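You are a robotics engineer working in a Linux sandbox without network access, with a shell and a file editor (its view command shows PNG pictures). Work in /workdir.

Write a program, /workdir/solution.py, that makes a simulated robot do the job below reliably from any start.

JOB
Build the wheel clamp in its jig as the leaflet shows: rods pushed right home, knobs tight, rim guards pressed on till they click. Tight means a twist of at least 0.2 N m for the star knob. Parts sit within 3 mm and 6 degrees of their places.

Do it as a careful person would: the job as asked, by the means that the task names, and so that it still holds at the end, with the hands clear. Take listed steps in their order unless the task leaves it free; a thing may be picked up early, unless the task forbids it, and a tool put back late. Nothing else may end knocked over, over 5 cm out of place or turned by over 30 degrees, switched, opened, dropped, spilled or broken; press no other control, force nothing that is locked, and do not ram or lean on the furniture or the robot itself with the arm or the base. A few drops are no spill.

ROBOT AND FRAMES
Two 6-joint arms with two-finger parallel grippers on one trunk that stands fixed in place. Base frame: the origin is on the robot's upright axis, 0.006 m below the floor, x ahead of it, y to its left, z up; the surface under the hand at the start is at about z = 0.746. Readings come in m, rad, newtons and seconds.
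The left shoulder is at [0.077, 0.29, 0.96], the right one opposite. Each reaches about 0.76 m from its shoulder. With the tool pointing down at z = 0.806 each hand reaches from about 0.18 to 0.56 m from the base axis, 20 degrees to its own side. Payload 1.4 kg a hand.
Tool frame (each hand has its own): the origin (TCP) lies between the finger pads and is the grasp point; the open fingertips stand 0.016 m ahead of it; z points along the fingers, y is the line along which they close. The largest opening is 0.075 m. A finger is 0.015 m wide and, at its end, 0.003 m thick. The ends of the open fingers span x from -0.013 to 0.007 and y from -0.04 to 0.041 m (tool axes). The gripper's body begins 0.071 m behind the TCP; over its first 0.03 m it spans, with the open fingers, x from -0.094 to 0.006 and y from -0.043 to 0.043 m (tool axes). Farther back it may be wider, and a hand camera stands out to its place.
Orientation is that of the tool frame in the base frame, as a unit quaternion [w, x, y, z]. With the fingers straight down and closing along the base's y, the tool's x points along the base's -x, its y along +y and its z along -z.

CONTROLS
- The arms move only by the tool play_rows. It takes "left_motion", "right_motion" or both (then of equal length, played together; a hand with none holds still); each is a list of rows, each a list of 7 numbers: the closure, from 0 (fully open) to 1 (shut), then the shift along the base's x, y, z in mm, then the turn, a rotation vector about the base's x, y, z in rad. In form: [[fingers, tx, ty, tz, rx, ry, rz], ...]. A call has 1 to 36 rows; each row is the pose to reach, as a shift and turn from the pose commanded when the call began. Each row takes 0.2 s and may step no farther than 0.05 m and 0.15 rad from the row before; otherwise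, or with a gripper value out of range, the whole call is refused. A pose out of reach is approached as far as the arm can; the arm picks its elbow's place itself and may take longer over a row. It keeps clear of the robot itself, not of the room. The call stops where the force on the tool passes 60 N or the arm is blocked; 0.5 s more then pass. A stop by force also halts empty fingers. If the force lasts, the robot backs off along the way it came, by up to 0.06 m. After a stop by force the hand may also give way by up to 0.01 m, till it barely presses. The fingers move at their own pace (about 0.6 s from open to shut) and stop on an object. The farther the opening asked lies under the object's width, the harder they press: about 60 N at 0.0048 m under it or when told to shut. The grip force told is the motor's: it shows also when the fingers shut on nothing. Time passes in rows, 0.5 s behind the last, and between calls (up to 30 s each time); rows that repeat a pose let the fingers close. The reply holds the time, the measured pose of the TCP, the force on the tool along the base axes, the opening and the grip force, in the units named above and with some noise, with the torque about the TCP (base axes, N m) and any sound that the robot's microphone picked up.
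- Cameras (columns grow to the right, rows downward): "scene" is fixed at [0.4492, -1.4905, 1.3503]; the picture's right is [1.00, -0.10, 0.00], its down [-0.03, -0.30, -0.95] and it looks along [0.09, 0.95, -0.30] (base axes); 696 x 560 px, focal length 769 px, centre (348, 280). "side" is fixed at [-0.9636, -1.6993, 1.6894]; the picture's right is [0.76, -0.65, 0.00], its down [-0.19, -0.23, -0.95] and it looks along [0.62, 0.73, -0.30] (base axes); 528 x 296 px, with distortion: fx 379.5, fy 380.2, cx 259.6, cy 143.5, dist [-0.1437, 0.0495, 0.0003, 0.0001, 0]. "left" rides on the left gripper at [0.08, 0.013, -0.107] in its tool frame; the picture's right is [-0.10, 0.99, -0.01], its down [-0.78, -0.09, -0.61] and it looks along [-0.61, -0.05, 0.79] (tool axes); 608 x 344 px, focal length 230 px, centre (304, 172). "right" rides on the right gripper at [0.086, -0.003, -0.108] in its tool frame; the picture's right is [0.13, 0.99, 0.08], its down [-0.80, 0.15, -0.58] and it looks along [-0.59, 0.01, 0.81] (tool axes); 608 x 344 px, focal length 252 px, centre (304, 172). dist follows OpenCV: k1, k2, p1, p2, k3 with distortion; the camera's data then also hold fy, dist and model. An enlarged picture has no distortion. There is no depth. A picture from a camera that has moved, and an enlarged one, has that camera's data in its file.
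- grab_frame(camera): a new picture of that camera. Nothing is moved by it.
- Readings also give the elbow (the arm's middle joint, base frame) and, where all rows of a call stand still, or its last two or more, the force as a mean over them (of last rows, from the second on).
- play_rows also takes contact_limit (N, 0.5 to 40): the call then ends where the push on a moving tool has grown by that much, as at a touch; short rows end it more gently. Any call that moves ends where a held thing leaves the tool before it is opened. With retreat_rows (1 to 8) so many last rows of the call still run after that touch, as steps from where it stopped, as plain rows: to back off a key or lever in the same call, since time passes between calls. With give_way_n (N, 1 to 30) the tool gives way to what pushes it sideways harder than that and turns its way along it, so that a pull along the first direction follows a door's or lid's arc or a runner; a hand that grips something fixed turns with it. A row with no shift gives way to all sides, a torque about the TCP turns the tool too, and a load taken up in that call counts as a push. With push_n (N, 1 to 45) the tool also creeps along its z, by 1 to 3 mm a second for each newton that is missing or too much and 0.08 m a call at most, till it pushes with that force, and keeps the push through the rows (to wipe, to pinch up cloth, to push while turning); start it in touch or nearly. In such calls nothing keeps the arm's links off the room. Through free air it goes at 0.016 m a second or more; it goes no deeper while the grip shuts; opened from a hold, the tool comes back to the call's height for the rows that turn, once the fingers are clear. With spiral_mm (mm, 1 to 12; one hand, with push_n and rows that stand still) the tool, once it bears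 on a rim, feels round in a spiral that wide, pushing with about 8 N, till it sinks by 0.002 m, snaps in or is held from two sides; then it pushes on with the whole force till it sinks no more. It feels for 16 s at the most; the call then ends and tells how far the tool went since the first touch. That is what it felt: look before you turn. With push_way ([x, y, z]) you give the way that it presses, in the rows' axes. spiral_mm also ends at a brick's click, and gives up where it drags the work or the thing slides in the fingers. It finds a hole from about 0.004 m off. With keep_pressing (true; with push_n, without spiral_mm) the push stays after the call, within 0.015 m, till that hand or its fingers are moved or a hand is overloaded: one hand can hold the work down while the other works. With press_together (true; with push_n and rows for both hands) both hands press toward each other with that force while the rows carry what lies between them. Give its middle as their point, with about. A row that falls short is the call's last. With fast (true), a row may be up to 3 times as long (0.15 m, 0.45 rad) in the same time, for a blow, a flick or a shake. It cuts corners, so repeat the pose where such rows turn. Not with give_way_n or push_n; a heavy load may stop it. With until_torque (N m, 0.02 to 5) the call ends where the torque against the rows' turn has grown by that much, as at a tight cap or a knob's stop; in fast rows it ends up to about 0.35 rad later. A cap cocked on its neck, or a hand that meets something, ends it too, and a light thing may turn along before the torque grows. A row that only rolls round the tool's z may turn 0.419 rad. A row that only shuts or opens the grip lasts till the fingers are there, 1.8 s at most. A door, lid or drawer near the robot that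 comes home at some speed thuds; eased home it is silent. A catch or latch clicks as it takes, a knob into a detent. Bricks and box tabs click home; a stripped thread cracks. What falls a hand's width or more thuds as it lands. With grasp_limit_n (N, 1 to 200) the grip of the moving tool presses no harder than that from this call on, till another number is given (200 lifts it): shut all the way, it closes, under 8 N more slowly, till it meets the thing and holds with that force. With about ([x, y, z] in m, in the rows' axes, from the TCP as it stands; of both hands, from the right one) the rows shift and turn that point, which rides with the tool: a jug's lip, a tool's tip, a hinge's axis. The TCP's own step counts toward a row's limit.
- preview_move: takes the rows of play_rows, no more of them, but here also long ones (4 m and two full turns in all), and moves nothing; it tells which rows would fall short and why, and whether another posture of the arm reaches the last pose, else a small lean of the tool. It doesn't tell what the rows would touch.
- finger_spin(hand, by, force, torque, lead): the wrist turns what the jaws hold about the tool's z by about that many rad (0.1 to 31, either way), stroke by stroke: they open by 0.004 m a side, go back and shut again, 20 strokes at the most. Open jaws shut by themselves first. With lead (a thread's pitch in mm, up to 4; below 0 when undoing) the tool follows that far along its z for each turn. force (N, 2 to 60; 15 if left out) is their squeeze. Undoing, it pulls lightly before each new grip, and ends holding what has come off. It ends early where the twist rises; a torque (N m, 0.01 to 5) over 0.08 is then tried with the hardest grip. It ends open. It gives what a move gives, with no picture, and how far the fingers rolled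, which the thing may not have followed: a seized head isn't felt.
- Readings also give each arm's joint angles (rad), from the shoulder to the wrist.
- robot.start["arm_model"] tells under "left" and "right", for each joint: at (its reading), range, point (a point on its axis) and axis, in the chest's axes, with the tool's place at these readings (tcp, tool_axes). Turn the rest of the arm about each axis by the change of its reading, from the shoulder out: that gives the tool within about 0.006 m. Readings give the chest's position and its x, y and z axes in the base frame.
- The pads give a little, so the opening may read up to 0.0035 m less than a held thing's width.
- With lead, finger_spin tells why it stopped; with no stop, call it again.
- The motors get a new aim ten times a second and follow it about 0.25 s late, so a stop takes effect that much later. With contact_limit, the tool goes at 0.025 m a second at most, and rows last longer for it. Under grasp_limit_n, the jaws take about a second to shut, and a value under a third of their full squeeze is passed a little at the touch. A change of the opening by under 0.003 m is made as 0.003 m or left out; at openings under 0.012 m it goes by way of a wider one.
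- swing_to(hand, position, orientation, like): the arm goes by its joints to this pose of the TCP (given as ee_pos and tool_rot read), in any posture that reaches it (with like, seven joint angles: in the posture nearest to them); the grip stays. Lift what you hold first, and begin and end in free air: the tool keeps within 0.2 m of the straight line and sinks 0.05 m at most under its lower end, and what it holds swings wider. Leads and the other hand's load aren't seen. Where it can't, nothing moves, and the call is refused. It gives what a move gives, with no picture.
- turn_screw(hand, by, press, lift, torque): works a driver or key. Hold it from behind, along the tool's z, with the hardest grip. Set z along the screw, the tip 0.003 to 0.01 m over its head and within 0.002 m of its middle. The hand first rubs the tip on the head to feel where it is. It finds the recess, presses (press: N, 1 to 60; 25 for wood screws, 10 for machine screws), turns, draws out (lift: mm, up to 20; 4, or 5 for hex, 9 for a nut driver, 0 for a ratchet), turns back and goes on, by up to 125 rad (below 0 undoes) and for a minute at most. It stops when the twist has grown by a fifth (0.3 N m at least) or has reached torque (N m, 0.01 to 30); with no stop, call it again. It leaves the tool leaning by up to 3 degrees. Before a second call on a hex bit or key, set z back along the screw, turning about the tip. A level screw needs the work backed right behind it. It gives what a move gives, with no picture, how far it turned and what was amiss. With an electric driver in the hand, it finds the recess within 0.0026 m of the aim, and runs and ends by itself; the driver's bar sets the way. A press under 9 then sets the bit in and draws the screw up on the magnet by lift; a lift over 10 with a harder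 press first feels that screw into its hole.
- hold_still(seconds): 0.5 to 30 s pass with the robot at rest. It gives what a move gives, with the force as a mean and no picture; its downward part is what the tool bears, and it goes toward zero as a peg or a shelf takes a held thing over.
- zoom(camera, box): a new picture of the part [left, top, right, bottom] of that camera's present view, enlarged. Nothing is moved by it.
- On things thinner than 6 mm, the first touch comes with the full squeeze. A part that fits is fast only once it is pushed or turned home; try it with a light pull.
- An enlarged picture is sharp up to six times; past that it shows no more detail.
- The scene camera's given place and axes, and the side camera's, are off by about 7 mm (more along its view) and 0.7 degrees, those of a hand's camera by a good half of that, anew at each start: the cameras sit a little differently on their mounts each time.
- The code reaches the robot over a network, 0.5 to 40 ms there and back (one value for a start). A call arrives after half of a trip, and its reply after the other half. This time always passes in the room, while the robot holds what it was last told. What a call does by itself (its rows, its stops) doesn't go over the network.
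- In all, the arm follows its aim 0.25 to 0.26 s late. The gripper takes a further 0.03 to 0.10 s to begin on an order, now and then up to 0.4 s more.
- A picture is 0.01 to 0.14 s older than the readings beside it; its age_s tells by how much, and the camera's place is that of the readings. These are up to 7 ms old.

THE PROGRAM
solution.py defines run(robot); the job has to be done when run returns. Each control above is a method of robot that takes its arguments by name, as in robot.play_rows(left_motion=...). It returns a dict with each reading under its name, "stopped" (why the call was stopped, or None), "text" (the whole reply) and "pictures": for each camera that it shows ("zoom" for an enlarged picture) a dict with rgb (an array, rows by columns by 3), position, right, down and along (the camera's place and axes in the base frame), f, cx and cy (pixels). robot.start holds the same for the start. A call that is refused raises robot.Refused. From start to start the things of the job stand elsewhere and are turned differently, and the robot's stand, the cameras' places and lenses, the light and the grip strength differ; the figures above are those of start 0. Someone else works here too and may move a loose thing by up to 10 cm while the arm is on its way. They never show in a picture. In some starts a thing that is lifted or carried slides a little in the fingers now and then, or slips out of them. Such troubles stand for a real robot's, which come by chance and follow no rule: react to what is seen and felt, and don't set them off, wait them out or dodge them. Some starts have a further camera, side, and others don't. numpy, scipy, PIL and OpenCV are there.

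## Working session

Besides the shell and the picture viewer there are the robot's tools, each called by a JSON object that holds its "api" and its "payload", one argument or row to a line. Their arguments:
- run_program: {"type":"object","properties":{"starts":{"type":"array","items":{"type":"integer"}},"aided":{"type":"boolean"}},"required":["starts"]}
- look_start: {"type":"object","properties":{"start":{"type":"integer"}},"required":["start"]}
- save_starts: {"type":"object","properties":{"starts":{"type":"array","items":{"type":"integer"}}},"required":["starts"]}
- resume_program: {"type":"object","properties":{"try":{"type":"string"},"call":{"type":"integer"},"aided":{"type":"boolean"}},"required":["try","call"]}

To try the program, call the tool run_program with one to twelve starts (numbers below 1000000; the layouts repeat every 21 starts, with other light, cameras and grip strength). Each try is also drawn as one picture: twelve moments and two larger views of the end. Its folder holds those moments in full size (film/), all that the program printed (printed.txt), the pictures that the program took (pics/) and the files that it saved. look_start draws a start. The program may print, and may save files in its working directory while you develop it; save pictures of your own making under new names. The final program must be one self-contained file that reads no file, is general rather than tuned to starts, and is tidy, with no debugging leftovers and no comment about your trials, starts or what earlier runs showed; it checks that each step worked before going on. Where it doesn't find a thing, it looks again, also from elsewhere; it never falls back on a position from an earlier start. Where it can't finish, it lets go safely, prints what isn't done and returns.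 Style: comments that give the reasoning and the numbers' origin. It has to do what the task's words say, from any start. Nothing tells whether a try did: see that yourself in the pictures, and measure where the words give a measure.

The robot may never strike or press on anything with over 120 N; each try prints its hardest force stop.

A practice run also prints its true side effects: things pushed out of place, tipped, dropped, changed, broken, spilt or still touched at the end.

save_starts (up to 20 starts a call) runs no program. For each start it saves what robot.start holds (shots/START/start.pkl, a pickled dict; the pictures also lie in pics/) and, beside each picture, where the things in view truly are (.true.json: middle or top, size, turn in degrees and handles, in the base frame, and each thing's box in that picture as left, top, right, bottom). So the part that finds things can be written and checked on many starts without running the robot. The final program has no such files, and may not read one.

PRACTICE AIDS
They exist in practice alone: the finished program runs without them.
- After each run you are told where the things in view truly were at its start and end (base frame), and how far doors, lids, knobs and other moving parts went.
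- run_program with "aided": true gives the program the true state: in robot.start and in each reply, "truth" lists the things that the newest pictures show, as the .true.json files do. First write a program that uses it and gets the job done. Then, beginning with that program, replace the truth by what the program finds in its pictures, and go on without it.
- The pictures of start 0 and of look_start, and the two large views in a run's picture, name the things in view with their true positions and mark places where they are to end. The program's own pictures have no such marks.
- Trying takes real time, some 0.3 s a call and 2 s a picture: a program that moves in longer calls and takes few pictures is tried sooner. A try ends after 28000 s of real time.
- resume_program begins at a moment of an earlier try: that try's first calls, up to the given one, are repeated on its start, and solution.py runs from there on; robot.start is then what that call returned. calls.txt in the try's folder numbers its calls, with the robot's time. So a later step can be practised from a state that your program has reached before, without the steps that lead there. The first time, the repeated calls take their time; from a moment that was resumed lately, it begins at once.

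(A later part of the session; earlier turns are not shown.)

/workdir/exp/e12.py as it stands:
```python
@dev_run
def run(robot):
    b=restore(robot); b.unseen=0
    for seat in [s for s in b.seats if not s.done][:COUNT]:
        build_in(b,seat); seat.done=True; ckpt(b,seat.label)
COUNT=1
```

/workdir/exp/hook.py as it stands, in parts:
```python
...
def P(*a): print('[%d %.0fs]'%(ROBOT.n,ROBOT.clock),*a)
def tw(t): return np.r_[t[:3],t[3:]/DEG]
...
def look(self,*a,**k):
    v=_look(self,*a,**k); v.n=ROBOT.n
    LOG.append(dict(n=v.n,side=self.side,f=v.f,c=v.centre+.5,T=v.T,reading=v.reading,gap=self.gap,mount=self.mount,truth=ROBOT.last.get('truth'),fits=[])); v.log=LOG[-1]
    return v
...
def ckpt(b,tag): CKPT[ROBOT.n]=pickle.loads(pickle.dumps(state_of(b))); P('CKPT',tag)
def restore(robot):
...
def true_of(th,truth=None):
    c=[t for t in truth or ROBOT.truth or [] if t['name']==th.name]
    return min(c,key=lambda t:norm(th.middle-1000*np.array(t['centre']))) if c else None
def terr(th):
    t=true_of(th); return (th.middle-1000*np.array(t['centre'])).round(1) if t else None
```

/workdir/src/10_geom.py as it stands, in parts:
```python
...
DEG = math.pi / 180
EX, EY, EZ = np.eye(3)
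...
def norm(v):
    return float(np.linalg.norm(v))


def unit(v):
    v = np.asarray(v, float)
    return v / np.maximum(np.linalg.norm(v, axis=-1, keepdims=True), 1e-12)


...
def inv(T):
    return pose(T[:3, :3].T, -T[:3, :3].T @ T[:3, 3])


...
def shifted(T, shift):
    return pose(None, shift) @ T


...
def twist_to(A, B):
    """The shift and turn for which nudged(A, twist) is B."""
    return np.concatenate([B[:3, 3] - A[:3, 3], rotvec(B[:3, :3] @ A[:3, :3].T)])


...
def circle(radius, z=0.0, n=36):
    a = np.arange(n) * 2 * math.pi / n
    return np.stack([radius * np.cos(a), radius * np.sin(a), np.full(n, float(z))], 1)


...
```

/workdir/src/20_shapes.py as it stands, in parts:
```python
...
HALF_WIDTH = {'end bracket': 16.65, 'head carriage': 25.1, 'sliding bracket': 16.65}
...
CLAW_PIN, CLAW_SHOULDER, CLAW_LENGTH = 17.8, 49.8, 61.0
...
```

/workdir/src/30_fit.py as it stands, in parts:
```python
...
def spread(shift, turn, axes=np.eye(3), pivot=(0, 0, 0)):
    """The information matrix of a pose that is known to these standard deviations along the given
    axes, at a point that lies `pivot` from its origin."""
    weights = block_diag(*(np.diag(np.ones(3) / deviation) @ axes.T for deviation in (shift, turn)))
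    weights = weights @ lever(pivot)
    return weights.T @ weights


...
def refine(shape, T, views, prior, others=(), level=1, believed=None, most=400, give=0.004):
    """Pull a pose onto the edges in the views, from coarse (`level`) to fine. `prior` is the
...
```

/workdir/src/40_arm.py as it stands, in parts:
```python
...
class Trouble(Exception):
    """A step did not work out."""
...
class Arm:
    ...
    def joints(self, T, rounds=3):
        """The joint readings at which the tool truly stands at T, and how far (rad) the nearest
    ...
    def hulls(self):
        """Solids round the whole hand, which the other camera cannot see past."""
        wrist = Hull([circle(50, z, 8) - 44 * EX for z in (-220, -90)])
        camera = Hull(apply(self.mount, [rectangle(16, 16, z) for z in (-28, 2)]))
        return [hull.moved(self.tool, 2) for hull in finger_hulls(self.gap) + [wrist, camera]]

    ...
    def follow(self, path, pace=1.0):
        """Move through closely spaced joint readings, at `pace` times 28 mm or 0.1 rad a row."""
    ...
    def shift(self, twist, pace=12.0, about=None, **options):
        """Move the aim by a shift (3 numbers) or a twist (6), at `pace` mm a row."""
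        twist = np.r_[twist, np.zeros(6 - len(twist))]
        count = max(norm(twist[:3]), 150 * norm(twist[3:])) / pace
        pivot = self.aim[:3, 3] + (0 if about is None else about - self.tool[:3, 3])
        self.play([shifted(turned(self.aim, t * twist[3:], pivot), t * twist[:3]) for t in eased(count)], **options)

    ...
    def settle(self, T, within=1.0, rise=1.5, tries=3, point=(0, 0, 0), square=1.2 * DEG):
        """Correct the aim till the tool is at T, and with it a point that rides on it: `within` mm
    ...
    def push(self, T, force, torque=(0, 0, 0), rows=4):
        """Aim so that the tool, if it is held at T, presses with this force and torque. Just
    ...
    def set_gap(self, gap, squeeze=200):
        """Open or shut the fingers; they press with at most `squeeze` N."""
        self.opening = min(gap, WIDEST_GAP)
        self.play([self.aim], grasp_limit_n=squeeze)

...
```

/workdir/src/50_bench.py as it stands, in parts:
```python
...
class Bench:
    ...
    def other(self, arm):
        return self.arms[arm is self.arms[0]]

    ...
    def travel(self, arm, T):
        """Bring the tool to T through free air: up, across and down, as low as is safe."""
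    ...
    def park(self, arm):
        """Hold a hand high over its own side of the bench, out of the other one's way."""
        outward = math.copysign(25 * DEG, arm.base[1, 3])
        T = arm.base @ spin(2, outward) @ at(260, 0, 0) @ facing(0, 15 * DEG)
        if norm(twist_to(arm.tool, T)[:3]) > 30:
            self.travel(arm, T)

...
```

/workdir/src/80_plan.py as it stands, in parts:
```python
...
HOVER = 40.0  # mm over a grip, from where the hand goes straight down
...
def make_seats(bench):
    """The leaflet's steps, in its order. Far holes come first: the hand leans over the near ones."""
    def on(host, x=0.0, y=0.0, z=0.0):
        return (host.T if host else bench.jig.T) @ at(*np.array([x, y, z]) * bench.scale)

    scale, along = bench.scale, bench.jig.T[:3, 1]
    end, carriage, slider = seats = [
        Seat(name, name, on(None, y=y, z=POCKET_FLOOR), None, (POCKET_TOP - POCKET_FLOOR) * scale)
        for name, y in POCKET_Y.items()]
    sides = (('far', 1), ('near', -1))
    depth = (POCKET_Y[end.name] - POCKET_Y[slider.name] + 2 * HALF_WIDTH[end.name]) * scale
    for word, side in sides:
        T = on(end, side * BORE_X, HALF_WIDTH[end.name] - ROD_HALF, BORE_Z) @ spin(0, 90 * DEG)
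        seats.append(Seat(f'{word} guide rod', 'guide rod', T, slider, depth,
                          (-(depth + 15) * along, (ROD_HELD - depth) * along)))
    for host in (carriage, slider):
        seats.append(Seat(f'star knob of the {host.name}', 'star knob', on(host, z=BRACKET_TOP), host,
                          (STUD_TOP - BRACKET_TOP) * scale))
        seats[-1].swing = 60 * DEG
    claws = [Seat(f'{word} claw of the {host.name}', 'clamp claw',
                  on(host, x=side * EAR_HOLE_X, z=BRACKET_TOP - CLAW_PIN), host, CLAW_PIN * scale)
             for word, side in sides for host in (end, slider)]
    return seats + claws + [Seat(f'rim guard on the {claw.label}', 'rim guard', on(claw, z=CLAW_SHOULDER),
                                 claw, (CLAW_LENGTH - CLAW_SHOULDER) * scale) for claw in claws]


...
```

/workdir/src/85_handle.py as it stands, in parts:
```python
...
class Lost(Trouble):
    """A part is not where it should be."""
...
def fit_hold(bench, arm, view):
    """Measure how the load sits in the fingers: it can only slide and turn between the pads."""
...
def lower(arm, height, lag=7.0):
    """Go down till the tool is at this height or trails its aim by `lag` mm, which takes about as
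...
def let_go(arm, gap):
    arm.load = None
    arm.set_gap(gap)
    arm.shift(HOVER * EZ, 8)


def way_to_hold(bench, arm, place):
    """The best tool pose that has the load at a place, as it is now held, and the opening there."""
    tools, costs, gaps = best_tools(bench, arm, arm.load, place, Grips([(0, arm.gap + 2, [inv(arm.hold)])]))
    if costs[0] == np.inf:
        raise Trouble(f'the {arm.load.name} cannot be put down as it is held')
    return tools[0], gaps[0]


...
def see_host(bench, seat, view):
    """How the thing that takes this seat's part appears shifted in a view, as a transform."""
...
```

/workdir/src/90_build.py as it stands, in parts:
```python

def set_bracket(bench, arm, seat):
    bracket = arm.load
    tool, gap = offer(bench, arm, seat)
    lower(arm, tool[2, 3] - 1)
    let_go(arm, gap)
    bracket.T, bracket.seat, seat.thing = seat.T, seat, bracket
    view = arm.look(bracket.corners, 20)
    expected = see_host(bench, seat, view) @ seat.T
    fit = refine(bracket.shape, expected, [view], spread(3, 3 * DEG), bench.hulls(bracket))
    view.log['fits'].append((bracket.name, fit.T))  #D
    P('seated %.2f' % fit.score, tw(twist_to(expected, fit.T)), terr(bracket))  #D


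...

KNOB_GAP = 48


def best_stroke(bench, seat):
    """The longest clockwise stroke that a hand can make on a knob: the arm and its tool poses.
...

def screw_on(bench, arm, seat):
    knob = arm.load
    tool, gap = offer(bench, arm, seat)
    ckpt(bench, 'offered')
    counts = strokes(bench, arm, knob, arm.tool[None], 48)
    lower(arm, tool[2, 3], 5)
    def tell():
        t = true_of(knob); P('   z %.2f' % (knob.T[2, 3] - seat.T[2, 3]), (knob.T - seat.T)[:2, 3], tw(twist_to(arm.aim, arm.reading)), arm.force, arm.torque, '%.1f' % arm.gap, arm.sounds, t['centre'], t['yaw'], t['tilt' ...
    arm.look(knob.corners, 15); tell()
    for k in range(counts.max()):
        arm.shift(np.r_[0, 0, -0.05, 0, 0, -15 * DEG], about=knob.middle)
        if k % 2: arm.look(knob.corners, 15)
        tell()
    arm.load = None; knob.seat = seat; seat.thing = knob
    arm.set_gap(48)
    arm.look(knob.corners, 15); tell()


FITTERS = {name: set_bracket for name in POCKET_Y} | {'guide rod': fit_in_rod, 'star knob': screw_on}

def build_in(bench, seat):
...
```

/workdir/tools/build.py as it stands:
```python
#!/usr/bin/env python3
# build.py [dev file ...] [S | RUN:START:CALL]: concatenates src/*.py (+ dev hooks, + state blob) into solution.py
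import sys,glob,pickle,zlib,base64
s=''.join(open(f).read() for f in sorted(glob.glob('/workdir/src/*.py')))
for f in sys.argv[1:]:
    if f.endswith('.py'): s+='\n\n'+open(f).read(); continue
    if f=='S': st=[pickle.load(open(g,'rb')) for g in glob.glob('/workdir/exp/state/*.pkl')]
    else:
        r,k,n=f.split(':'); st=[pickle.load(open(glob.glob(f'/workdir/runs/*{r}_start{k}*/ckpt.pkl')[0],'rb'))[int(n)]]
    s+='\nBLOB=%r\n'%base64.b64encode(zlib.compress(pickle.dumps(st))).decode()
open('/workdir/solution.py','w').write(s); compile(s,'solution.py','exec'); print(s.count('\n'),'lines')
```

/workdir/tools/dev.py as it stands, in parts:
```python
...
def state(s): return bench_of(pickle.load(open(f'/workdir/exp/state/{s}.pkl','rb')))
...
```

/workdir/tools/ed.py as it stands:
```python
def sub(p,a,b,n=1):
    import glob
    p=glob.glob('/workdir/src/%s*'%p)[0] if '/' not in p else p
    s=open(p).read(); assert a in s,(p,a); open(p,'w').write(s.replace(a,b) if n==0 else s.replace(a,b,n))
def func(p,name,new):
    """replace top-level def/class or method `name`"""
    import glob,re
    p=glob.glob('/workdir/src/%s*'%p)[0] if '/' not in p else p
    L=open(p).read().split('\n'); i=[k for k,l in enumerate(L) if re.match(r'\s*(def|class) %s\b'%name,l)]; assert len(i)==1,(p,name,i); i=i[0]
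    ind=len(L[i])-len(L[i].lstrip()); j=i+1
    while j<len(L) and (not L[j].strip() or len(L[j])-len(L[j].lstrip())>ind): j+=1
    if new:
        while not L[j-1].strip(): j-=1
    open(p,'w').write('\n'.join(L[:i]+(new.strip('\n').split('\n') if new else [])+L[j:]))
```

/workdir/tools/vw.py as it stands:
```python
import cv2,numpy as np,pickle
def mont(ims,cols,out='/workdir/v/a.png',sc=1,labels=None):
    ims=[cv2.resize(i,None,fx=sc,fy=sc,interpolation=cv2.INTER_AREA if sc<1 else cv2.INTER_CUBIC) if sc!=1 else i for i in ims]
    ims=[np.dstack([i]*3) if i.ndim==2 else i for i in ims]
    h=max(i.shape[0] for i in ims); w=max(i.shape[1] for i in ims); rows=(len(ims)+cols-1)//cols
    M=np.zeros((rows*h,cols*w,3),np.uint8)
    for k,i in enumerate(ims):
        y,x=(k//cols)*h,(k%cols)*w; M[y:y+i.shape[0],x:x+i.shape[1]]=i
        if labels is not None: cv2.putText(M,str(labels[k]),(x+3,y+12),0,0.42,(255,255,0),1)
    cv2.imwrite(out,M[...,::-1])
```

```bash
cd /workdir && sed -n 1,175p src/30_fit.py
```

```text
# ---------------------------------------------------------------------------------------------
# Fitting shapes to pictures. Colours and light change, edges do not, so a thing's pose is found
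# by laying its projected edges onto the picture's edges.
# ---------------------------------------------------------------------------------------------

VERBOSE = False  #D
FOUND = 0.33  # a true fit of a part finds 0.45 to 0.75 of its edges
EDGE_BINS = 12
EDGE_HALF = 2.5  # grey levels per pixel at which an edge counts half: just above the grain


class View:
    """One picture, with the camera's pose T and the solids of the hand that block its sight."""

    def __init__(self, rgb, f, cx, cy, T, blockers=()):
        self.rgb, self.f, self.T = rgb, f, T
        self.centre = np.array([cx, cy]) - 0.5
        self.size = np.array(rgb.shape[1::-1])
        self.blockers = list(blockers)  # in the camera's own frame
        self.cache = {}

    @property
    def eye(self):
        return self.T[:3, 3]

    def project(self, points):
        local = apply(inv(self.T), points)
        return self.centre + self.f * local[..., :2] / np.maximum(local[..., 2:], 1.0)

    def ray(self, pixels):
        flat = (np.asarray(pixels, float) - self.centre) / self.f
        return unit(np.concatenate([flat, np.ones_like(flat[..., :1])], -1)) @ self.T[:3, :3].T

    def at_height(self, pixels, z):
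        rays = self.ray(pixels)
        return self.eye + rays * (z - self.eye[2]) / np.minimum(rays[..., 2:], -1e-3)

    def inside(self, pixels, border=3):
        return ((pixels >= border) & (pixels < self.size - 1 - border)).all(-1)

    def sees(self, points, others=()):
        points = np.asarray(points, float).reshape(-1, 3)
        seen = self.inside(self.project(points))
        seen[seen] = ~hidden(np.zeros(3), apply(inv(self.T), points[seen]), self.blockers)
        seen[seen] = ~hidden(self.eye, points[seen], list(others))
        return seen

    def tensor(self, level):
        """The colour structure tensor (xx, xy, yy) of the picture, halved `level` times."""
        if ('tensor', level) not in self.cache:
            image = self.rgb.astype(np.float32)
            for _ in range(level):
                image = cv2.resize(image, None, fx=0.5, fy=0.5, interpolation=cv2.INTER_AREA)
            image = cv2.GaussianBlur(image, (0, 0), 0.6 if level else 0.8)
            gx = cv2.Sobel(image, cv2.CV_32F, 1, 0, scale=1 / 8)
            gy = cv2.Sobel(image, cv2.CV_32F, 0, 1, scale=1 / 8)
            self.cache['tensor', level] = np.dstack(
                [(a * b) @ np.full(3, 1 / 3, np.float32) for a, b in ((gx, gx), (gx, gy), (gy, gy))])
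        return self.cache['tensor', level]

    def responses(self, level):
        """For each edge direction, a map of how clearly (0 to 1) such an edge runs there."""
        if ('responses', level) not in self.cache:
            maps = []
            for a in np.arange(EDGE_BINS) * math.pi / EDGE_BINS:
                clear = edge_strength(self.tensor(level), math.cos(a), math.sin(a))[1]
                maps.append(cv2.GaussianBlur(clear, (0, 0), 0.8))
            self.cache['responses', level] = np.array(maps)
        return self.cache['responses', level]


def edge_strength(tensor, nx, ny):
    """The gradient across an edge with this normal, and how clear and well aligned it is."""
    xx, xy, yy = tensor[..., 0], tensor[..., 1], tensor[..., 2]
    across = np.maximum(xx * (nx * nx) + xy * (2 * nx * ny) + yy * (ny * ny), 0)
    along = np.sqrt(np.maximum(xx + yy - across, 0))
    across = np.sqrt(across)
    aligned = np.maximum(across - 1.5 * along, 0)
    return across, aligned ** 2 / (across * aligned + EDGE_HALF ** 2)


def edge_samples(shape, T, view, others=(), most=400, spacing=2.5):
    """Points spread over the shape's visible edges: where they lie on the shape, their pixels,
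    the edges' normals in the picture, and the index of each one's piece of edge."""
    M = inv(view.T) @ T
    eye = inv(M)[:3, 3]
    sight = eye - shape.start
    front_a = (sight * shape.face_a).sum(1) > 0
    front_b = (sight * shape.face_b).sum(1) > 0
    index = np.flatnonzero(np.where(shape.outline_only, front_a != front_b, front_a | front_b))
    a = apply(M, shape.start[index])
    b = a + shape.step[index] @ M[:3, :3].T
    pa, pb = (view.centre + view.f * c[:, :2] / np.maximum(c[:, 2:], 1.0) for c in (a, b))
    keep = (a[:, 2] > 20) & (view.inside(pa) | view.inside(pb))
    index, pa, run = index[keep], pa[keep], (pb - pa)[keep]
    ends = np.concatenate([[0], np.cumsum(np.linalg.norm(run, axis=1))])
    spacing = max(spacing, ends[-1] / most)
    places = np.arange(spacing / 2, ends[-1], spacing)
    k = np.searchsorted(ends, places) - 1
    t = ((places - ends[k]) / (ends[k + 1] - ends[k]))[:, None]
    points = shape.start[index[k]] + t * shape.step[index[k]]
    world = apply(T, points)
    seen = ~hidden(eye, points, shape.hulls)
    seen[seen] = view.sees(world[seen], others)
    normals = unit(run[k][seen][:, ::-1] * [1, -1])
    return points[seen], view.project(world[seen]), normals, index[k][seen]


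def edge_candidates(view, pixels, normals, reach, level):
    """Edges met along each normal within `reach` pixels of that level: their offsets in
    full-size pixels, and their clearness."""
    size = 2 ** level
    steps = np.arange(-reach - 1, reach + 2)
    places = (pixels[:, None] + 0.5) / size - 0.5 + steps[:, None] * normals[:, None]
    tensor = cv2.remap(view.tensor(level), places.astype(np.float32), None, cv2.INTER_LINEAR,
                       borderMode=cv2.BORDER_REPLICATE)
    across, clear = edge_strength(tensor, normals[:, :1], normals[:, 1:])
    left, mid, right = across[:, :-2], across[:, 1:-1], across[:, 2:]
    # The cameras sharpen, which leaves a weak echo beside every strong edge.
    strongest = cv2.dilate(across, np.ones((1, 7), np.uint8))[:, 1:-1]
    peak = (mid > left) & (mid >= right) & (mid > 0.25 * strongest)
    fine = np.clip(0.5 * (left - right) / np.minimum(left - 2 * mid + right, -1e-6), -0.5, 0.5)
    return (steps[1:-1] + fine) * size, clear[:, 1:-1] * peak


def edge_bins(normals):
    return np.round(np.arctan2(normals[:, 1], normals[:, 0]) * EDGE_BINS / math.pi).astype(int) % EDGE_BINS


def shift_scores(view, pixels, normals, reach, level):
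    """The mean edge response of a template for every shift within `reach` pixels of that level."""
    maps = view.responses(level)
    places = np.round((pixels + 0.5) / 2 ** level - 0.5).astype(int)
    total = np.zeros((2 * reach + 1, 2 * reach + 1), np.float32)
    for (x, y), b in zip(places.tolist(), edge_bins(normals).tolist()):
        top, left = max(reach - y, 0), max(reach - x, 0)
        patch = maps[b, y - reach + top:y + reach + 1, x - reach + left:x + reach + 1]
        total[top:top + patch.shape[0], left:left + patch.shape[1]] += patch
    return total / max(len(places), 1)


def spread(shift, turn, axes=np.eye(3), pivot=(0, 0, 0)):
    """The information matrix of a pose that is known to these standard deviations along the given
    axes, at a point that lies `pivot` from its origin."""
    weights = block_diag(*(np.diag(np.ones(3) / deviation) @ axes.T for deviation in (shift, turn)))
    weights = weights @ lever(pivot)
    return weights.T @ weights


class Fit:
    """A fitted pose T, the share of its edges that were found (score), how many edge points
    were in sight (count), and the information matrix that the pictures give on the pose."""

    def __init__(self, T, score=0.0, count=0, info=np.zeros((6, 6))):
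        self.T, self.score, self.count, self.info = T, score, count, info


# Stages of a fit: picture level, and the first and last width (pixels) of the matching window.
STAGES = ((2, 2.5, 1.2), (1, 2.2, 1.0), (0, 2.0, 1.0), (0, 1.0, 0.7))


def refine(shape, T, views, prior, others=(), level=1, believed=None, most=400, give=0.004):
    """Pull a pose onto the edges in the views, from coarse (`level`) to fine. `prior` is the
    information matrix that ties it to the pose `believed`. The shape's size may be off by the
    share `give`; that limits what its size in a picture tells of its distance."""
    believed = T if believed is None else believed
    prior = block_diag(prior, 1 / give ** 2)
    fit = Fit(T)
    for level, wide, narrow in STAGES[2 - level:]:
        size, found = 2 ** level, []
        for view in views:
            points, pixels, normals, _ = edge_samples(shape, T, view, others, most)
            if len(points) < 6:
```

```bash
cd /workdir && python3 - <<'E'
import sys; sys.path.insert(0,'tools')
from ed import *
func('85_','offer','''
def offer(bench, arm, seat, home, short=0.0):
    """Steer the load by sight to 2.5 mm over the mouth of its seat, and `short` mm from there
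    towards the camera. Returns the tool's pose for the load being home."""
    thing = arm.load
    for height in (7, 4, 2.5, 2.5, 2.5, 2.5, 2.5):
        view = arm.look(np.vstack([thing.corners, circle(24) + seat.T[:3, 3]]), 4)
        fit_hold(bench, arm, view)
        goal = see_host(bench, seat, view) @ home
        back = unit((view.eye - goal[:3, 3]) * [1, 1, 0])
        miss = twist_to(thing.T, shifted(goal, (seat.depth + height) * EZ + short * back))
        P('  miss across %.2f along %.2f' % (np.cross(miss[:3], back)[2], -miss[:3] @ back), tw(miss)[2:])  #D
        if height < 3 and abs(np.cross(miss[:3], back)[2]) < 0.45 and norm(miss[:2]) < 0.9 and norm(miss[3:]) < 1.5 * DEG:
            break
        arm.shift(miss * (1 if norm(miss[:2]) > 1.5 else 0.8), about=thing.T[:3, 3])
    return goal @ inv(arm.hold)


def insert(bench, arm, seat, enough):
    """Start a round part `enough` mm into its seat. Pictures tell left and right to 0.2 mm but
    distance only to 1 mm, so it lands short and slides on, lightly, till it drops in. Returns the
    tool's pose for the part being home, and how wide the fingers may open there."""
    tool, gap = way_to_hold(bench, arm, seat)
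    home = tool @ arm.hold
    bench.travel(arm, shifted(tool, seat.way[0]))
    for short in (0.8, 1.5, 2.5, 0, 1.5, 3.5, -1):
        tool = offer(bench, arm, seat, home, short)
        ready, mouth = arm.aim, tool[2, 3] + seat.depth
        onward = unit((seat.T - tool @ arm.mount)[:3, 3] * [1, 1, 0])
        def tell(tag):  #D
            v = arm.look(np.vstack([arm.load.corners, circle(24) + seat.T[:3, 3]]), 4); hold = arm.hold; fit_hold(bench, arm, v); m = twist_to(see_host(bench, seat, v) @ home, arm.load.T); arm.hold = hold; r = (arm.tool @ hold - tool @ hold)[:3, 3]  #D
            P('  @' + tag, 'seen across %.2f along %.2f up %.2f' % (np.cross(m[:3], onward)[2], m[:3] @ onward, m[2] - seat.depth), 'read %.2f %.2f %.2f' % (np.cross(r, onward)[2], r @ onward, r[2] - seat.depth), 'behind %.1f' % (arm.reading - arm.aim)[2, 3], arm.force)  #D
        arm.tell = tell  #D
        arm.shift((mouth - 2 - arm.tool[2, 3]) * EZ, 2)
        tell('land')  #D
        if arm.tool[2, 3] > mouth - enough:
            arm.shift(2.5 * onward - 2 * EZ, 1)
            tell('slid')  #D
        if lower(arm, mouth - enough - 1) < 1:
            tell('in')  #D
            return tool, gap
        tell('missed')  #D
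        arm.shift((ready[2, 3] + 8 - arm.aim[2, 3]) * EZ)
    raise Trouble(f'the {seat.label} does not go on')
''')
func('90_','set_bracket','''
def release(bench, arm, seat, gap):
    thing = arm.load
    thing.T, thing.seat, seat.thing = seat.T, seat, thing
    let_go(arm, gap)


def check_seated(bench, arm, seat):
    thing = seat.thing
    view = arm.look(thing.corners, 20)
    expected = see_host(bench, seat, view) @ seat.T
    fit = refine(thing.shape, expected, [view], spread(3, 3 * DEG), bench.hulls(thing))
    view.log['fits'].append((thing.name, fit.T))  #D
    P('seated %.2f' % fit.score, tw(twist_to(expected, fit.T)), terr(thing))  #D


def set_bracket(bench, arm, seat):
    tool, gap = way_to_hold(bench, arm, seat)
    bench.travel(arm, shifted(tool, seat.way[0]))
    lower(arm, offer(bench, arm, seat, tool @ arm.hold)[2, 3] - 1)
    release(bench, arm, seat, gap)
    check_seated(bench, arm, seat)


def set_claw(bench, arm, seat):
    tool, gap = insert(bench, arm, seat, 3.5)
    arm.push(shifted(arm.tool, (tool - arm.tool)[2, 3] * EZ), -6 * EZ, rows=6)
    arm.tell('home')  #D
    arm.push(arm.tool, -1 * EZ, rows=2)
    release(bench, arm, seat, gap)
    check_seated(bench, arm, seat)


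def press_guard(bench, arm, seat):
    tool, gap = insert(bench, arm, seat, 3)
    ckpt(bench, 'guard on')  #D
    arm.sounds = []
    arm.push(shifted(arm.tool, (tool - arm.tool)[2, 3] * EZ), -4 * EZ)
    for force in range(8, 41, 4):
        arm.tell('press %d %s' % (force - 4, arm.sounds)); t = true_of(seat.host.thing); P(t['centre'], t['tilt'], terr(arm.load))  #D
        if 'click' in arm.sounds:
            break
        arm.push(arm.tool, -force * EZ, rows=2)
    arm.push(arm.tool, -3 * EZ)
    arm.push(arm.tool, -1 * EZ, rows=2)
    release(bench, arm, seat, gap)
    check_seated(bench, arm, seat)
''')
func('90_','screw_on','''
def knob_torque(arm, seat):
    """How hard (N m) a knob resists being turned clockwise. Friction alone shows as 0.1."""
    return (arm.torque + np.cross(arm.tool[:3, 3] - seat.T[:3, 3], arm.force) / 1000)[2]


def tighten(bench, seat):
    """Run a knob down stroke by stroke. A grip of 15 N slips at 0.3 to 0.9 N m, so the end of the
    thread is met softly. The last twist is given with the full grip, and measured."""
    arm, tools = best_stroke(bench, seat)
    bench.park(bench.other(arm))
    arm.opening, left = KNOB_GAP, THREAD * bench.scale
    bench.travel(arm, shifted(tools[0], HOVER * EZ))
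    while left > -THREAD / 2:
        view = arm.look(seat.thing.corners, 25)
        stroke = shifted(see_host(bench, seat, view) @ tools, max(left, 0) * EZ)
        arm.settle(stroke[0], 2, 2, square=2 * DEG)
        arm.set_gap(0, 15)
        if arm.gap < 25:
            raise Lost(seat.thing, 'is not on its stud')
        # Aiming 3 mm low keeps some newtons on the thread, so that it takes.
        path = arm.joints(shifted(stroke, -3 * EZ))[0]
        for k in range(0, len(path) - 1, 6):
            arm.follow(path[k:k + 7], 1.4)
            if knob_torque(arm, seat) > 0.25:
                arm.set_gap(0)
                arm.push(arm.tool, 0 * EZ, -1.1 * EZ)
                P('tight?', knob_torque(arm, seat), left, terr(seat.thing))  #D
                tight = knob_torque(arm, seat) > TIGHT
                arm.push(arm.tool, 0 * EZ, -0.2 * EZ, rows=2)
                if tight:
                    return let_go(arm, KNOB_GAP)
                arm.set_gap(0, 15)
        left -= PITCH * (len(path) - 1) / 72
        arm.set_gap(KNOB_GAP)
        arm.follow(arm.joints(stroke)[0][::-1], 1.4)
    raise Trouble(f'the {seat.label} does not get tight')


def screw_on(bench, arm, seat):
    tool, gap = insert(bench, arm, seat, 3.5)
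    lower(arm, tool[2, 3] + THREAD - 1, 5)
    release(bench, arm, seat, gap)
    tighten(bench, seat)
''')
sub('90_','KNOB_GAP = 48\n','''KNOB_GAP = 48  # the star is 37 to 40 mm across
THREAD, PITCH = 7.2, 1.2  # mm that a knob runs down once it rests on the stud, and mm a turn
TIGHT = 0.5  # N m as read: the 0.2 asked for, with room for the joints' friction
''')
sub('90_',"'star knob': screw_on}","'star knob': screw_on,\n                                                       'clamp claw': set_claw, 'rim guard': press_guard}")
sub('80_',"claw, (CLAW_LENGTH","claw.host, (CLAW_LENGTH")
E
sed -i 's/^COUNT=.*/COUNT=6/' exp/e12.py; python3 tools/build.py exp/hook.py exp/e12.py 026:0:186; cat > exp/e14.py <<'E'
@dev_run
def run(robot):
    b=restore(robot); b.unseen=0; b.arms[1].shift(40*EZ); b.seats[5].thing.T=b.seats[5].T
    for seat in [s for s in b.seats if not s.done][:6]:
        build_in(b,seat); seat.done=True; ckpt(b,seat.label)
E
python3 tools/build.py exp/hook.py exp/e14.py 026:0:186
```

```text
2376 lines
2375 lines
```

{"api": "resume_program", "payload": {
  "try": "026_start0",
  "call": 680,
  "aided": true
}}

```text
start 0: the program ran to its end; ended at 1594 s after 423 calls; force stops 0; side effects: wc guard0 is still touched; picture: runs/027_start0/film.png
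truly, at the start (base frame, m): end bracket middle [0.624, 0.329, 0.761], turned 100.0 degrees; head carriage middle [0.361, 0.375, 0.767], turned -129.0 degrees; sliding bracket middle [0.468, 0.47, 0.767], turned 1.0 degrees; guide rod middle [0.321, 0.015, 0.752], turned -178.0 degrees; guide rod middle [0.424, 0.062, 0.752], turned -175.0 degrees; clamp claw middle [0.492, -0.306, 0.776], turned -147.0 degrees; clamp claw middle [0.569, -0.329, 0.776], turned 156.0 degrees; clamp claw middle [0.707, -0.271, 0.776], turned 81.0 degrees; clamp claw middle [0.638, -0.112, 0.776], turned 62.0 degrees; star knob middle [0.568, -0.154, 0.76], turned -154.0 degrees; star knob middle [0.721, -0.175, 0.76], turned -150.0 degrees; rim guard middle [0.479, -0.156, 0.755], turned 150.0 degrees; rim guard middle [0.325, -0.253, 0.755], turned -50.0 degrees; rim guard middle [0.422, -0.455, 0.755], turned 158.0 degrees; rim guard middle [0.407, -0.4, 0.762], turned 31.0 degrees
truly, at the end (base frame, m): end bracket middle [0.534, 0.201, 0.792], turned -87.0 degrees; head carriage middle [0.542, 0.078, 0.799], turned -86.0 degrees; sliding bracket middle [0.549, -0.042, 0.799], turned -86.0 degrees; guide rod middle [0.506, 0.055, 0.792], turned 4.0 degrees; guide rod middle [0.58, 0.06, 0.792], turned 4.0 degrees; clamp claw middle [0.462, 0.195, 0.819], turned -125.0 degrees; clamp claw middle [0.608, 0.205, 0.82], turned -132.0 degrees; clamp claw middle [0.477, -0.047, 0.819], turned 80.0 degrees; clamp claw middle [0.621, -0.038, 0.819], turned 83.0 degrees; star knob middle [0.542, 0.078, 0.821], turned -109.0 degrees; star knob middle [0.549, -0.042, 0.821], turned -129.0 degrees; rim guard middle [0.608, 0.208, 0.85], turned 105.0 degrees; rim guard middle [0.325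, -0.253, 0.755], turned -50.0 degrees; rim guard middle [0.422, -0.455, 0.755], turned 158.0 degrees; rim guard middle [0.407, -0.4, 0.762], turned 31.0 degrees; leaflet middle [0.869, 0.093, 0.878], turned -88.0 degrees
```

```bash
cd /workdir && tools/pr 027 0 1000 | grep -v -E 'host|hold |lower|locate' | sed 's/  */ /g' | cut -c1-150
```

```text
[1 1010s] move star knob [ 724. -172. 759.] right 50/50 to star knob of the sliding bracket
[16 1037s] miss across 2.11 along -3.16 [-8.41 2.04 -1.72 -0.15]
[18 1038s] miss across -0.26 along 2.74 [ 2.14 1.16 -0.68 -0.33]
[20 1039s] miss across -2.14 along 0.96 [-0.53 -0.18 -0.05 -0.77]
[22 1040s] miss across -0.57 along -1.21 [-2.66 -0.37 0.26 -0.27]
[24 1040s] miss across 0.28 along -2.17 [-2.95 -0.26 0.3 -0.25]
[26 1041s] miss across 0.43 along 0.73 [ 0.53 -0.07 -0.08 -0.03]
[28 1043s] @land seen across 0.37 along -2.36 up -1.14 read 0.89 -1.31 -1.17 behind 0.7 [1.2 0.5 1.1]
[30 1045s] @slid seen across 0.58 along -1.74 up -1.74 read -0.14 1.12 -1.89 behind 1.9 [-4.4 -2.1 0.8]
[33 1046s] @in seen across -0.06 along -1.43 up -4.65 read -0.23 1.51 -5.28 behind 2.5 [0.5 0.1 1.6]
[37 1051s] [(11, 'r'), (24, 'r'), (27, 'r'), (28, 'r'), (28, 'r'), (28, 'r'), (28, 'r'), (8, 'l'), (19, 'l'), (19, 'l'), (23, 'l'), (23, 'l'), (2, 'l'
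[183 1341s] tight? 1.203766367057308 0.1876833919959051 [ 2.1 2.5 -2.1]
[186 1345s] CKPT star knob of the sliding bracket
[186 1345s] move clamp claw [ 572. -326. 775.] right 0/0 to [ 370. -110. 745.]
[208 1372s] put 0.50 [-0.08 0.04 -0. ] [-0. 0. 1.]
[208 1372s] move clamp claw [ 370. -110. 775.] left 25/25 to far claw of the end bracket
[226 1399s] miss across 2.57 along -1.62 [ 2.67 0.32 -0.64 0.01]
[228 1400s] miss across -0.57 along 2.98 [ 2.08 -0.02 -0.24 0.13]
[230 1401s] miss across 0.59 along -1.94 [-5.1 0.27 -0.37 0.12]
[232 1402s] miss across -1.08 along 0.55 [ 1.83 -0.06 0.53 -0.02]
[234 1403s] miss across -1.09 along 0.52 [ 1.62 -0.05 0.62 -0.04]
[236 1404s] miss across -0.46 along -2.40 [-4.41 0.02 0.43 -0.05]
[238 1405s] miss across -1.04 along 0.45 [-0.71 -0.15 -0.5 -0.02]
[241 1407s] @land seen across -0.51 along -1.11 up 0.60 read -0.27 -1.14 0.20 behind -8.1 [ 1.1 -0.7 1.8]
[243 1409s] @slid seen across 0.02 along 1.56 up -3.77 read -0.89 2.14 -3.71 behind -10.0 [-5. 2.4 -0.8]
[245 1410s] @in seen across -0.14 along 2.07 up -5.43 read -0.36 1.52 -4.94 behind -9.7 [ 1.2 -0.1 -0.1]
[247 1411s] @home seen across -0.13 along -6.16 up -19.06 read -1.29 0.54 -21.92 behind 5.6 [-2.3 -0.5 17.2]
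[251 1416s] seated 0.50 [ 0.26 0.02 0.88 0.01 -1.27 0.41] [ 1.2 4.3 -0.8]
[251 1416s] CKPT far claw of the end bracket
[251 1416s] move clamp claw [ 639. -110. 775.] right 40/40 to far claw of the sliding bracket
[271 1443s] miss across 0.77 along 3.46 [-6.75 0.24 -0.71 0.33]
[273 1444s] miss across -0.32 along 1.67 [-0.31 0.55 -1.73 -0.34]
[275 1445s] miss across -0.02 along 0.00 [ 1.53 -0.33 0.79 -0.38]
[277 1446s] @land seen across 0.03 along 0.08 up -0.50 read -0.01 -1.08 -0.92 behind -4.3 [ 3.5 2.5 -0.2]
[279 1448s] @slid seen across -0.72 along 2.52 up 0.88 read -0.01 2.20 -0.32 behind -1.7 [-4.7 -2.7 0. ]
[283 1451s] @missed seen across -2.69 along 12.18 up 1.16 read -1.87 11.16 -1.53 behind 7.8 [-1.2 -0.6 4.4]
[285 1453s] miss across -0.97 along -6.88 [-3.31 -0.74 2.23 -0.28]
[287 1454s] miss across 0.08 along -0.05 [-7.92 -0.06 -0.19 -0.17]
[289 1455s] miss across 0.21 along 0.94 [-2.95 0.1 -0.39 -0.17]
[291 1456s] miss across 0.86 along -0.38 [ 1.26 -0.18 1.55 -0.01]
[293 1456s] miss across 0.27 along -2.09 [-2.33 -0.06 0.52 0.2 ]
[295 1457s] miss across -0.42 along -0.00 [ 1.85 -0.09 0.51 0.06]
[297 1459s] @land seen across -0.40 along -0.53 up 0.20 read -1.18 -1.78 -0.16 behind 0.4 [-1.3 -0.9 0.3]
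[299 1461s] @slid seen across -0.36 along 0.14 up -2.77 read -0.22 0.20 -2.67 behind -0.1 [-5.4 -1.9 -0.4]
[301 1462s] @in seen across -0.28 along -1.51 up -4.38 read -0.46 0.12 -4.64 behind -0.3 [-5.3 -1.5 -1. ]
[303 1463s] @home seen across 0.58 along 1.16 up -17.99 read -0.63 -2.98 -20.13 behind 13.4 [-3.4 -1.8 4.4]
[307 1467s] seated 0.46 [-3.14 -0.84 0.96 -0.24 0.83 0.07] [ 3.9 3.5 -0.8]
[307 1467s] CKPT far claw of the sliding bracket
[307 1467s] move clamp claw [ 493. -303. 775.] right 45/45 to near claw of the end bracket
[324 1492s] miss across -2.99 along 2.27 [-6.27 0.57 -0.48 -0.3 ]
[326 1493s] miss across 2.19 along 1.16 [-2.63 0.16 0.31 -0.2 ]
[328 1494s] miss across 1.10 along -0.59 [-1.07 -0.8 1.01 0.14]
[330 1494s] miss across -0.52 along -1.96 [-1.53 -0.35 0.21 0.01]
[332 1495s] miss across 0.23 along 0.56 [ 1.58 0.31 -0.44 -0.04]
[334 1497s] @land seen across -0.08 along -0.18 up -0.47 read 0.13 -1.30 -1.00 behind 0.0 [-3. -4.5 -0.5]
[336 1499s] @slid seen across 0.32 along -1.87 up -3.44 read 0.77 -0.30 -3.76 behind -0.7 [-4.6 -5.4 -0.4]
[338 1500s] @in seen across 0.41 along -2.26 up -4.64 read 1.03 -0.67 -5.13 behind -0.6 [-0.9 -1.4 0.4]
[340 1501s] @home seen across -0.11 along -2.17 up -16.86 read 1.85 -3.33 -19.74 behind 16.3 [-2.6 -2.7 6.2]
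[344 1505s] seated 0.46 [-1.08 -1.46 1.76 0.62 -1.18 -0.41] [ 0.6 4.3 -0.8]
[344 1505s] CKPT near claw of the end bracket
[344 1505s] move clamp claw [ 708. -268. 775.] right 40/40 to near claw of the sliding bracket
[362 1533s] miss across 0.07 along -1.08 [-8.09 -0.21 0.38 -0.23]
[364 1534s] miss across 1.61 along 0.50 [-3.75 0.41 -0.03 -0.2 ]
[366 1535s] miss across 0.27 along -0.55 [-2.04 0.17 0.54 -0.05]
[368 1536s] @land seen across -0.29 along -0.47 up -2.05 read 0.43 1.20 -1.90 behind -0.1 [ 0.4 -0.3 0.6]
[370 1538s] @slid seen across -0.31 along 1.36 up -4.72 read 1.58 2.52 -4.21 behind -0.4 [-3.1 -1.9 -0.3]
[371 1538s] @in seen across -0.31 along 1.17 up -4.70 read 1.58 2.52 -4.21 behind -0.4 [-3.1 -1.9 -0.3]
[373 1540s] @home seen across 0.09 along -3.73 up -18.51 read 1.32 -0.54 -18.86 behind 10.1 [-0.3 0. 4.8]
[377 1544s] seated 0.54 [ 0.44 -0.04 0.44 0.07 -1.25 -0.41] [ 2.3 2.5 -0.8]
[377 1544s] CKPT near claw of the sliding bracket
[377 1544s] move rim guard [ 480. -153. 754.] left 45/45 to rim guard on the far claw of the end bracket
[395 1577s] miss across -1.12 along -0.29 [3.79 0. 0.4 0.32]
[397 1578s] miss across -1.06 along 1.52 [-2.22 1.66 -0.05 0.29]
[399 1579s] miss across 1.20 along -1.24 [-2.54 -3. -0.03 0.41]
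[401 1580s] miss across 2.90 along -1.04 [-1.98 0.39 0.11 -0.41]
[403 1581s] miss across -1.04 along -0.61 [-2.6 -0.36 -0.14 -0.22]
[405 1582s] miss across -0.03 along -0.31 [ 0.24 -0.4 -0.17 -0.2 ]
[407 1584s] @land seen across -0.24 along -0.83 up -1.20 read -0.37 -1.04 -1.37 behind -8.0 [-3.9 -1.3 0.4]
[409 1585s] @slid seen across -1.13 along -0.25 up -8.07 read -0.09 1.16 -4.29 behind -8.9 [-1.6 -0.3 0.9]
[410 1585s] @in seen across -1.11 along -0.28 up -8.04 read -0.09 1.16 -4.29 behind -8.9 [-1.6 -0.3 0.9]
[410 1585s] CKPT guard on
 #411 play_rows ['heard: snap']
[412 1587s] @press 4 [] seen across -1.13 along -0.82 up -9.80 read 0.73 1.75 -10.35 behind 12.0 [-0.9 2.7 11.7]
[412 1587s] [0.534, 0.2, 0.792] 0 [ 1.4 3.3 -1.5]
[414 1588s] @press 8 [] seen across -1.46 along -1.60 up -10.02 read 0.72 1.06 -11.54 behind 21.6 [-4. 3.3 15.7]
[414 1588s] [0.534, 0.2, 0.792] 0 [ 1.2 2.2 -2.7]
[416 1589s] @press 12 [] seen across -1.43 along -1.74 up -10.32 read 0.86 0.93 -13.27 behind 32.7 [-4.6 3.5 19.6]
[416 1589s] [0.535, 0.2, 0.793] 1 [ 0.9 2.7 -4.3]
[418 1590s] @press 16 [] seen across -1.62 along -1.33 up -11.33 read 1.22 0.59 -16.18 behind 43.4 [-2.5 2.7 24.2]
[418 1590s] [0.535, 0.2, 0.793] 2 [-0.5 3.2 -7.2]
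[420 1592s] @press 20 [] seen across -1.48 along -0.38 up -15.69 read 2.22 -0.11 -21.48 behind 52.9 [-0.5 1.5 27.3]
[420 1592s] [0.535, 0.2, 0.794] 2 [ -1.6 3.6 -12.6]
[422 1592s] @press 24 [] seen across -1.06 along -0.13 up -17.05 read 2.63 -0.52 -24.62 behind 66.2 [-1.6 1.6 32.6]
[422 1592s] [0.535, 0.2, 0.794] 2 [ -2.1 4.2 -15.7]
 #423 play_rows ['stops so far: 1', 'stopped in row 2 (left hand): the arm was blocked; the commanded pose is now the measured one']
Traceback (most recent call last):
 File "solution.py", line 2335, in run
 try: body(ROBOT)
 ~~~~^^^^^^^
 File "solution.py", line 2373, in run
 build_in(b,seat); seat.done=True; ckpt(b,seat.label)
 ~~~~~~~~^^^^^^^^
 File "solution.py", line 2302, in build_in
 return FITTERS[seat.name](bench, bring(bench, seat), seat)
 ~~~~~~~~~~~~~~~~~~^^^^^^^^^^^^^^^^^^^^^^^^^^^^^^^^^
 File "solution.py", line 2141, in press_guard
 arm.push(arm.tool, -force * EZ, rows=2)
 ~~~~~~~~^^^^^^^^^^^^^^^^^^^^^^^^^^^^^^^
 File "solution.py", line 1025, in push
 self.play(self.base @ links(np.linspace(first, q, rows + 1)[1:])[6])
 ~~~~~~~~~^^^^^^^^^^^^^^^^^^^^^^^^^^^^^^^^^^^^^^^^^^^^^^^^^^^^^^^^^^^
 File "solution.py", line 2342, in play
 try: _play(self,aims,**k)
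 ~~~~~^^^^^^^^^^^^^^^
 File "solution.py", line 978, in play
 raise Trouble(f'the {self.side} arm did not get there ({self.stopped or "it fell short"})')
<run_path>.Trouble: the left arm did not get there (stopped in row 2 (left hand): the arm was blocked; the commanded pose is now the measured one)
[423 1594s] end; cpu 12
```

```bash
cd /workdir
cat tools/dev.py; ls exp/state; grep -rh -o "heard: [^']*" runs/*/printed.txt | sort | uniq -c; python3 - <<'E'
import sys; sys.path.insert(0,'/workdir/tools')
from dev import *
import glob
for f in sorted(glob.glob('exp/state/*.pkl'),key=lambda f:int(f.split('/')[-1][:-4])):
    s=f.split('/')[-1][:-4]; b=state(s); out=[]
    for t in b.things:
        if t.loose:
            d=min(((t.middle-a.base[:3,3])[:2] for a in b.arms),key=norm); r=norm(d)
            if t.name in HALF_WIDTH:
                a=np.degrees(np.arccos(abs(unit(d)@t.T[:2,0])))
                if r>560: out.append('%s r%.0f a%.0f'%(t.name[:4],r,a))
            elif r>670: out.append('%s r%.0f'%(t.name[-5:],r))
    print(s,'tab %.0f'%b.table,b.jig.T[:2,3].round(),out)
E
```

```text
import sys,glob,pickle,time; sys.path.insert(0,'/workdir/tools')
for _f in sorted(glob.glob('/workdir/src/*.py')): exec(compile(open(_f).read(),_f,'exec'))
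from vw import mont
np.set_printoptions(suppress=True,precision=2,linewidth=170)
def overlay(view,items,others=(),k=1,im=None):
    im=cv2.resize(view.rgb,None,fx=k,fy=k,interpolation=cv2.INTER_CUBIC) if im is None else im
    for j,(sh,T) in enumerate(items):
        _,px,_,_=edge_samples(sh,T,view,others,most=900,spacing=4/k)
        for x,y in np.round((px+.5)*k-.5).astype(int): im[y,x]=[(255,0,255),(255,255,0),(0,255,255)][j%3]
    return im
def rundir(run,start): return glob.glob(f'/workdir/runs/*{run if run!="S" else 14+int(start)//10}_start{start}')[0]
def load_views(d,tag=None,ns=None):
    out=[]
    files=sorted((f for f in glob.glob(d+'/pics/*.png') if '/000_' not in f),key=lambda f:int(f.split('/')[-1].split('_')[0])); log=pickle.load(open(d+'/log.pkl','rb'))
    for L,fn in zip(log,files[-len(log):]):
        if (tag is None or L.get('tag')==tag) and (ns is None or L['n'] in ns):
            rgb=cv2.imread(fn)[...,::-1].copy()
            v=View(rgb,L['f'],*L['c'],L['T'],[h.moved(inv(L['mount']),1.2) for h in finger_hulls(L['gap'])]); v.log=L; v.n=L['n']; v.arm=L['side']; out.append(v)
    return out
class ROB: start=pickle.load(open('/workdir/shots/0/start.pkl','rb'))
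def load_bench(d):
    c=pickle.load(open(d+'/cal.pkl','rb')); b=Bench(ROB)
    for a,e,t in zip(b.arms,c['errors'],c['told']): a.errors=e; a.told_mount=t
    j=c['jig']; b.table,b.scale=j[2],j[4]; b.kinds=make_kinds(b.scale); b.jig=Thing(b.kinds['jig'],at(*j[:3])@spin(2,j[3]))
    b.things=[b.jig,Thing(b.kinds['leaflet'],b.jig.T@at(x=170)),Thing(b.kinds['stand'],np.eye(4))]; b.cal=c
    return b
def tw(t): return np.r_[t[:3],t[3:]/DEG]
def log_truth(d):
    T={}
    for L in pickle.load(open(d+'/log.pkl','rb')):
        for t in L.get('truth') or []: T[(t['name'],round(t['centre'][0]*100),round(t['centre'][1]*100))]=t
    return list(T.values())
def bench_of(c):
    b=Bench(ROB); b.table,b.scale,b.border,b.unseen=c['table'],c['scale'],c['border'],c['unseen']; b.kinds=make_kinds(b.scale)
    b.things=[Thing(b.kinds[n],T) for n,T,_ in c['things']]; b.jig=b.things[0]; b.seats=make_seats(b)
    for t,(_,_,k) in zip(b.things,c['things']):
        if k is not None: t.seat=b.seats[k]; t.seat.thing=t; t.seat.done=k in c.get('done',[k])
    for a,d in zip(b.arms,c['arms']):
        a.__dict__.update(d); a.reading=a.aim
        if a.load is not None: a.load=b.things[a.load]
    return b
def state(s): return bench_of(pickle.load(open(f'/workdir/exp/state/{s}.pkl','rb')))
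def P(*a): print(*a)
def ck(run,start,n=None):
    C=pickle.load(open(rundir(run,start)+'/ckpt.pkl','rb')); return bench_of(C[n or max(C)])
def show(run,start,ns,cols=2,sc=1):
    d=rundir(run,start); C=pickle.load(open(d+'/ckpt.pkl','rb')); kinds=make_kinds(C[max(C)]['scale']) if C else state(int(start)%21).kinds
    V=load_views(d,ns=ns); import os
    if os.path.exists('/workdir/v/a.png'): os.remove('/workdir/v/a.png')
    mont([overlay(v,[(kinds[n].shape,T) for n,T in v.log['fits']]) for v in V],cols,labels=[v.n for v in V],sc=sc)
0.pkl
1.pkl
10.pkl
11.pkl
12.pkl
13.pkl
14.pkl
15.pkl
16.pkl
17.pkl
18.pkl
19.pkl
2.pkl
3.pkl
4.pkl
5.pkl
6.pkl
7.pkl
8.pkl
9.pkl
      1 heard: snap
0 tab 745 [544.  82.] ['end  r566 a6', ' knob r675']
1 tab 732 [573. 186.] ['slid r661 a32', 'end  r656 a5', ' knob r734']
2 tab 744 [530. 123.] ['end  r613 a84']
3 tab 751 [535.  49.] ['end  r568 a51']
4 tab 749 [527.  22.] []
5 tab 745 [541. 179.] ['slid r563 a23', 'end  r603 a41']
6 tab 740 [613. 108.] ['slid r685 a64', ' claw r713', ' knob r733']
7 tab 731 [487. -42.] []
8 tab 738 [490. 119.] ['end  r608 a51']
9 tab 741 [535.   9.] ['slid r600 a69', 'end  r566 a36']
10 tab 739 [449.  24.] []
11 tab 745 [569. -67.] ['slid r674 a16', 'end  r697 a26']
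12 tab 730 [449.  62.] []
13 tab 740 [434.  58.] []
14 tab 735 [461.   8.] []
15 tab 746 [557.   3.] ['slid r603 a70', ' claw r684']
16 tab 728 [515. -56.] ['end  r626 a27', ' knob r702']
17 tab 732 [511. -16.] []
18 tab 736 [507. 208.] [' claw r677']
19 tab 733 [507. -92.] ['slid r579 a18', ' knob r674']
```

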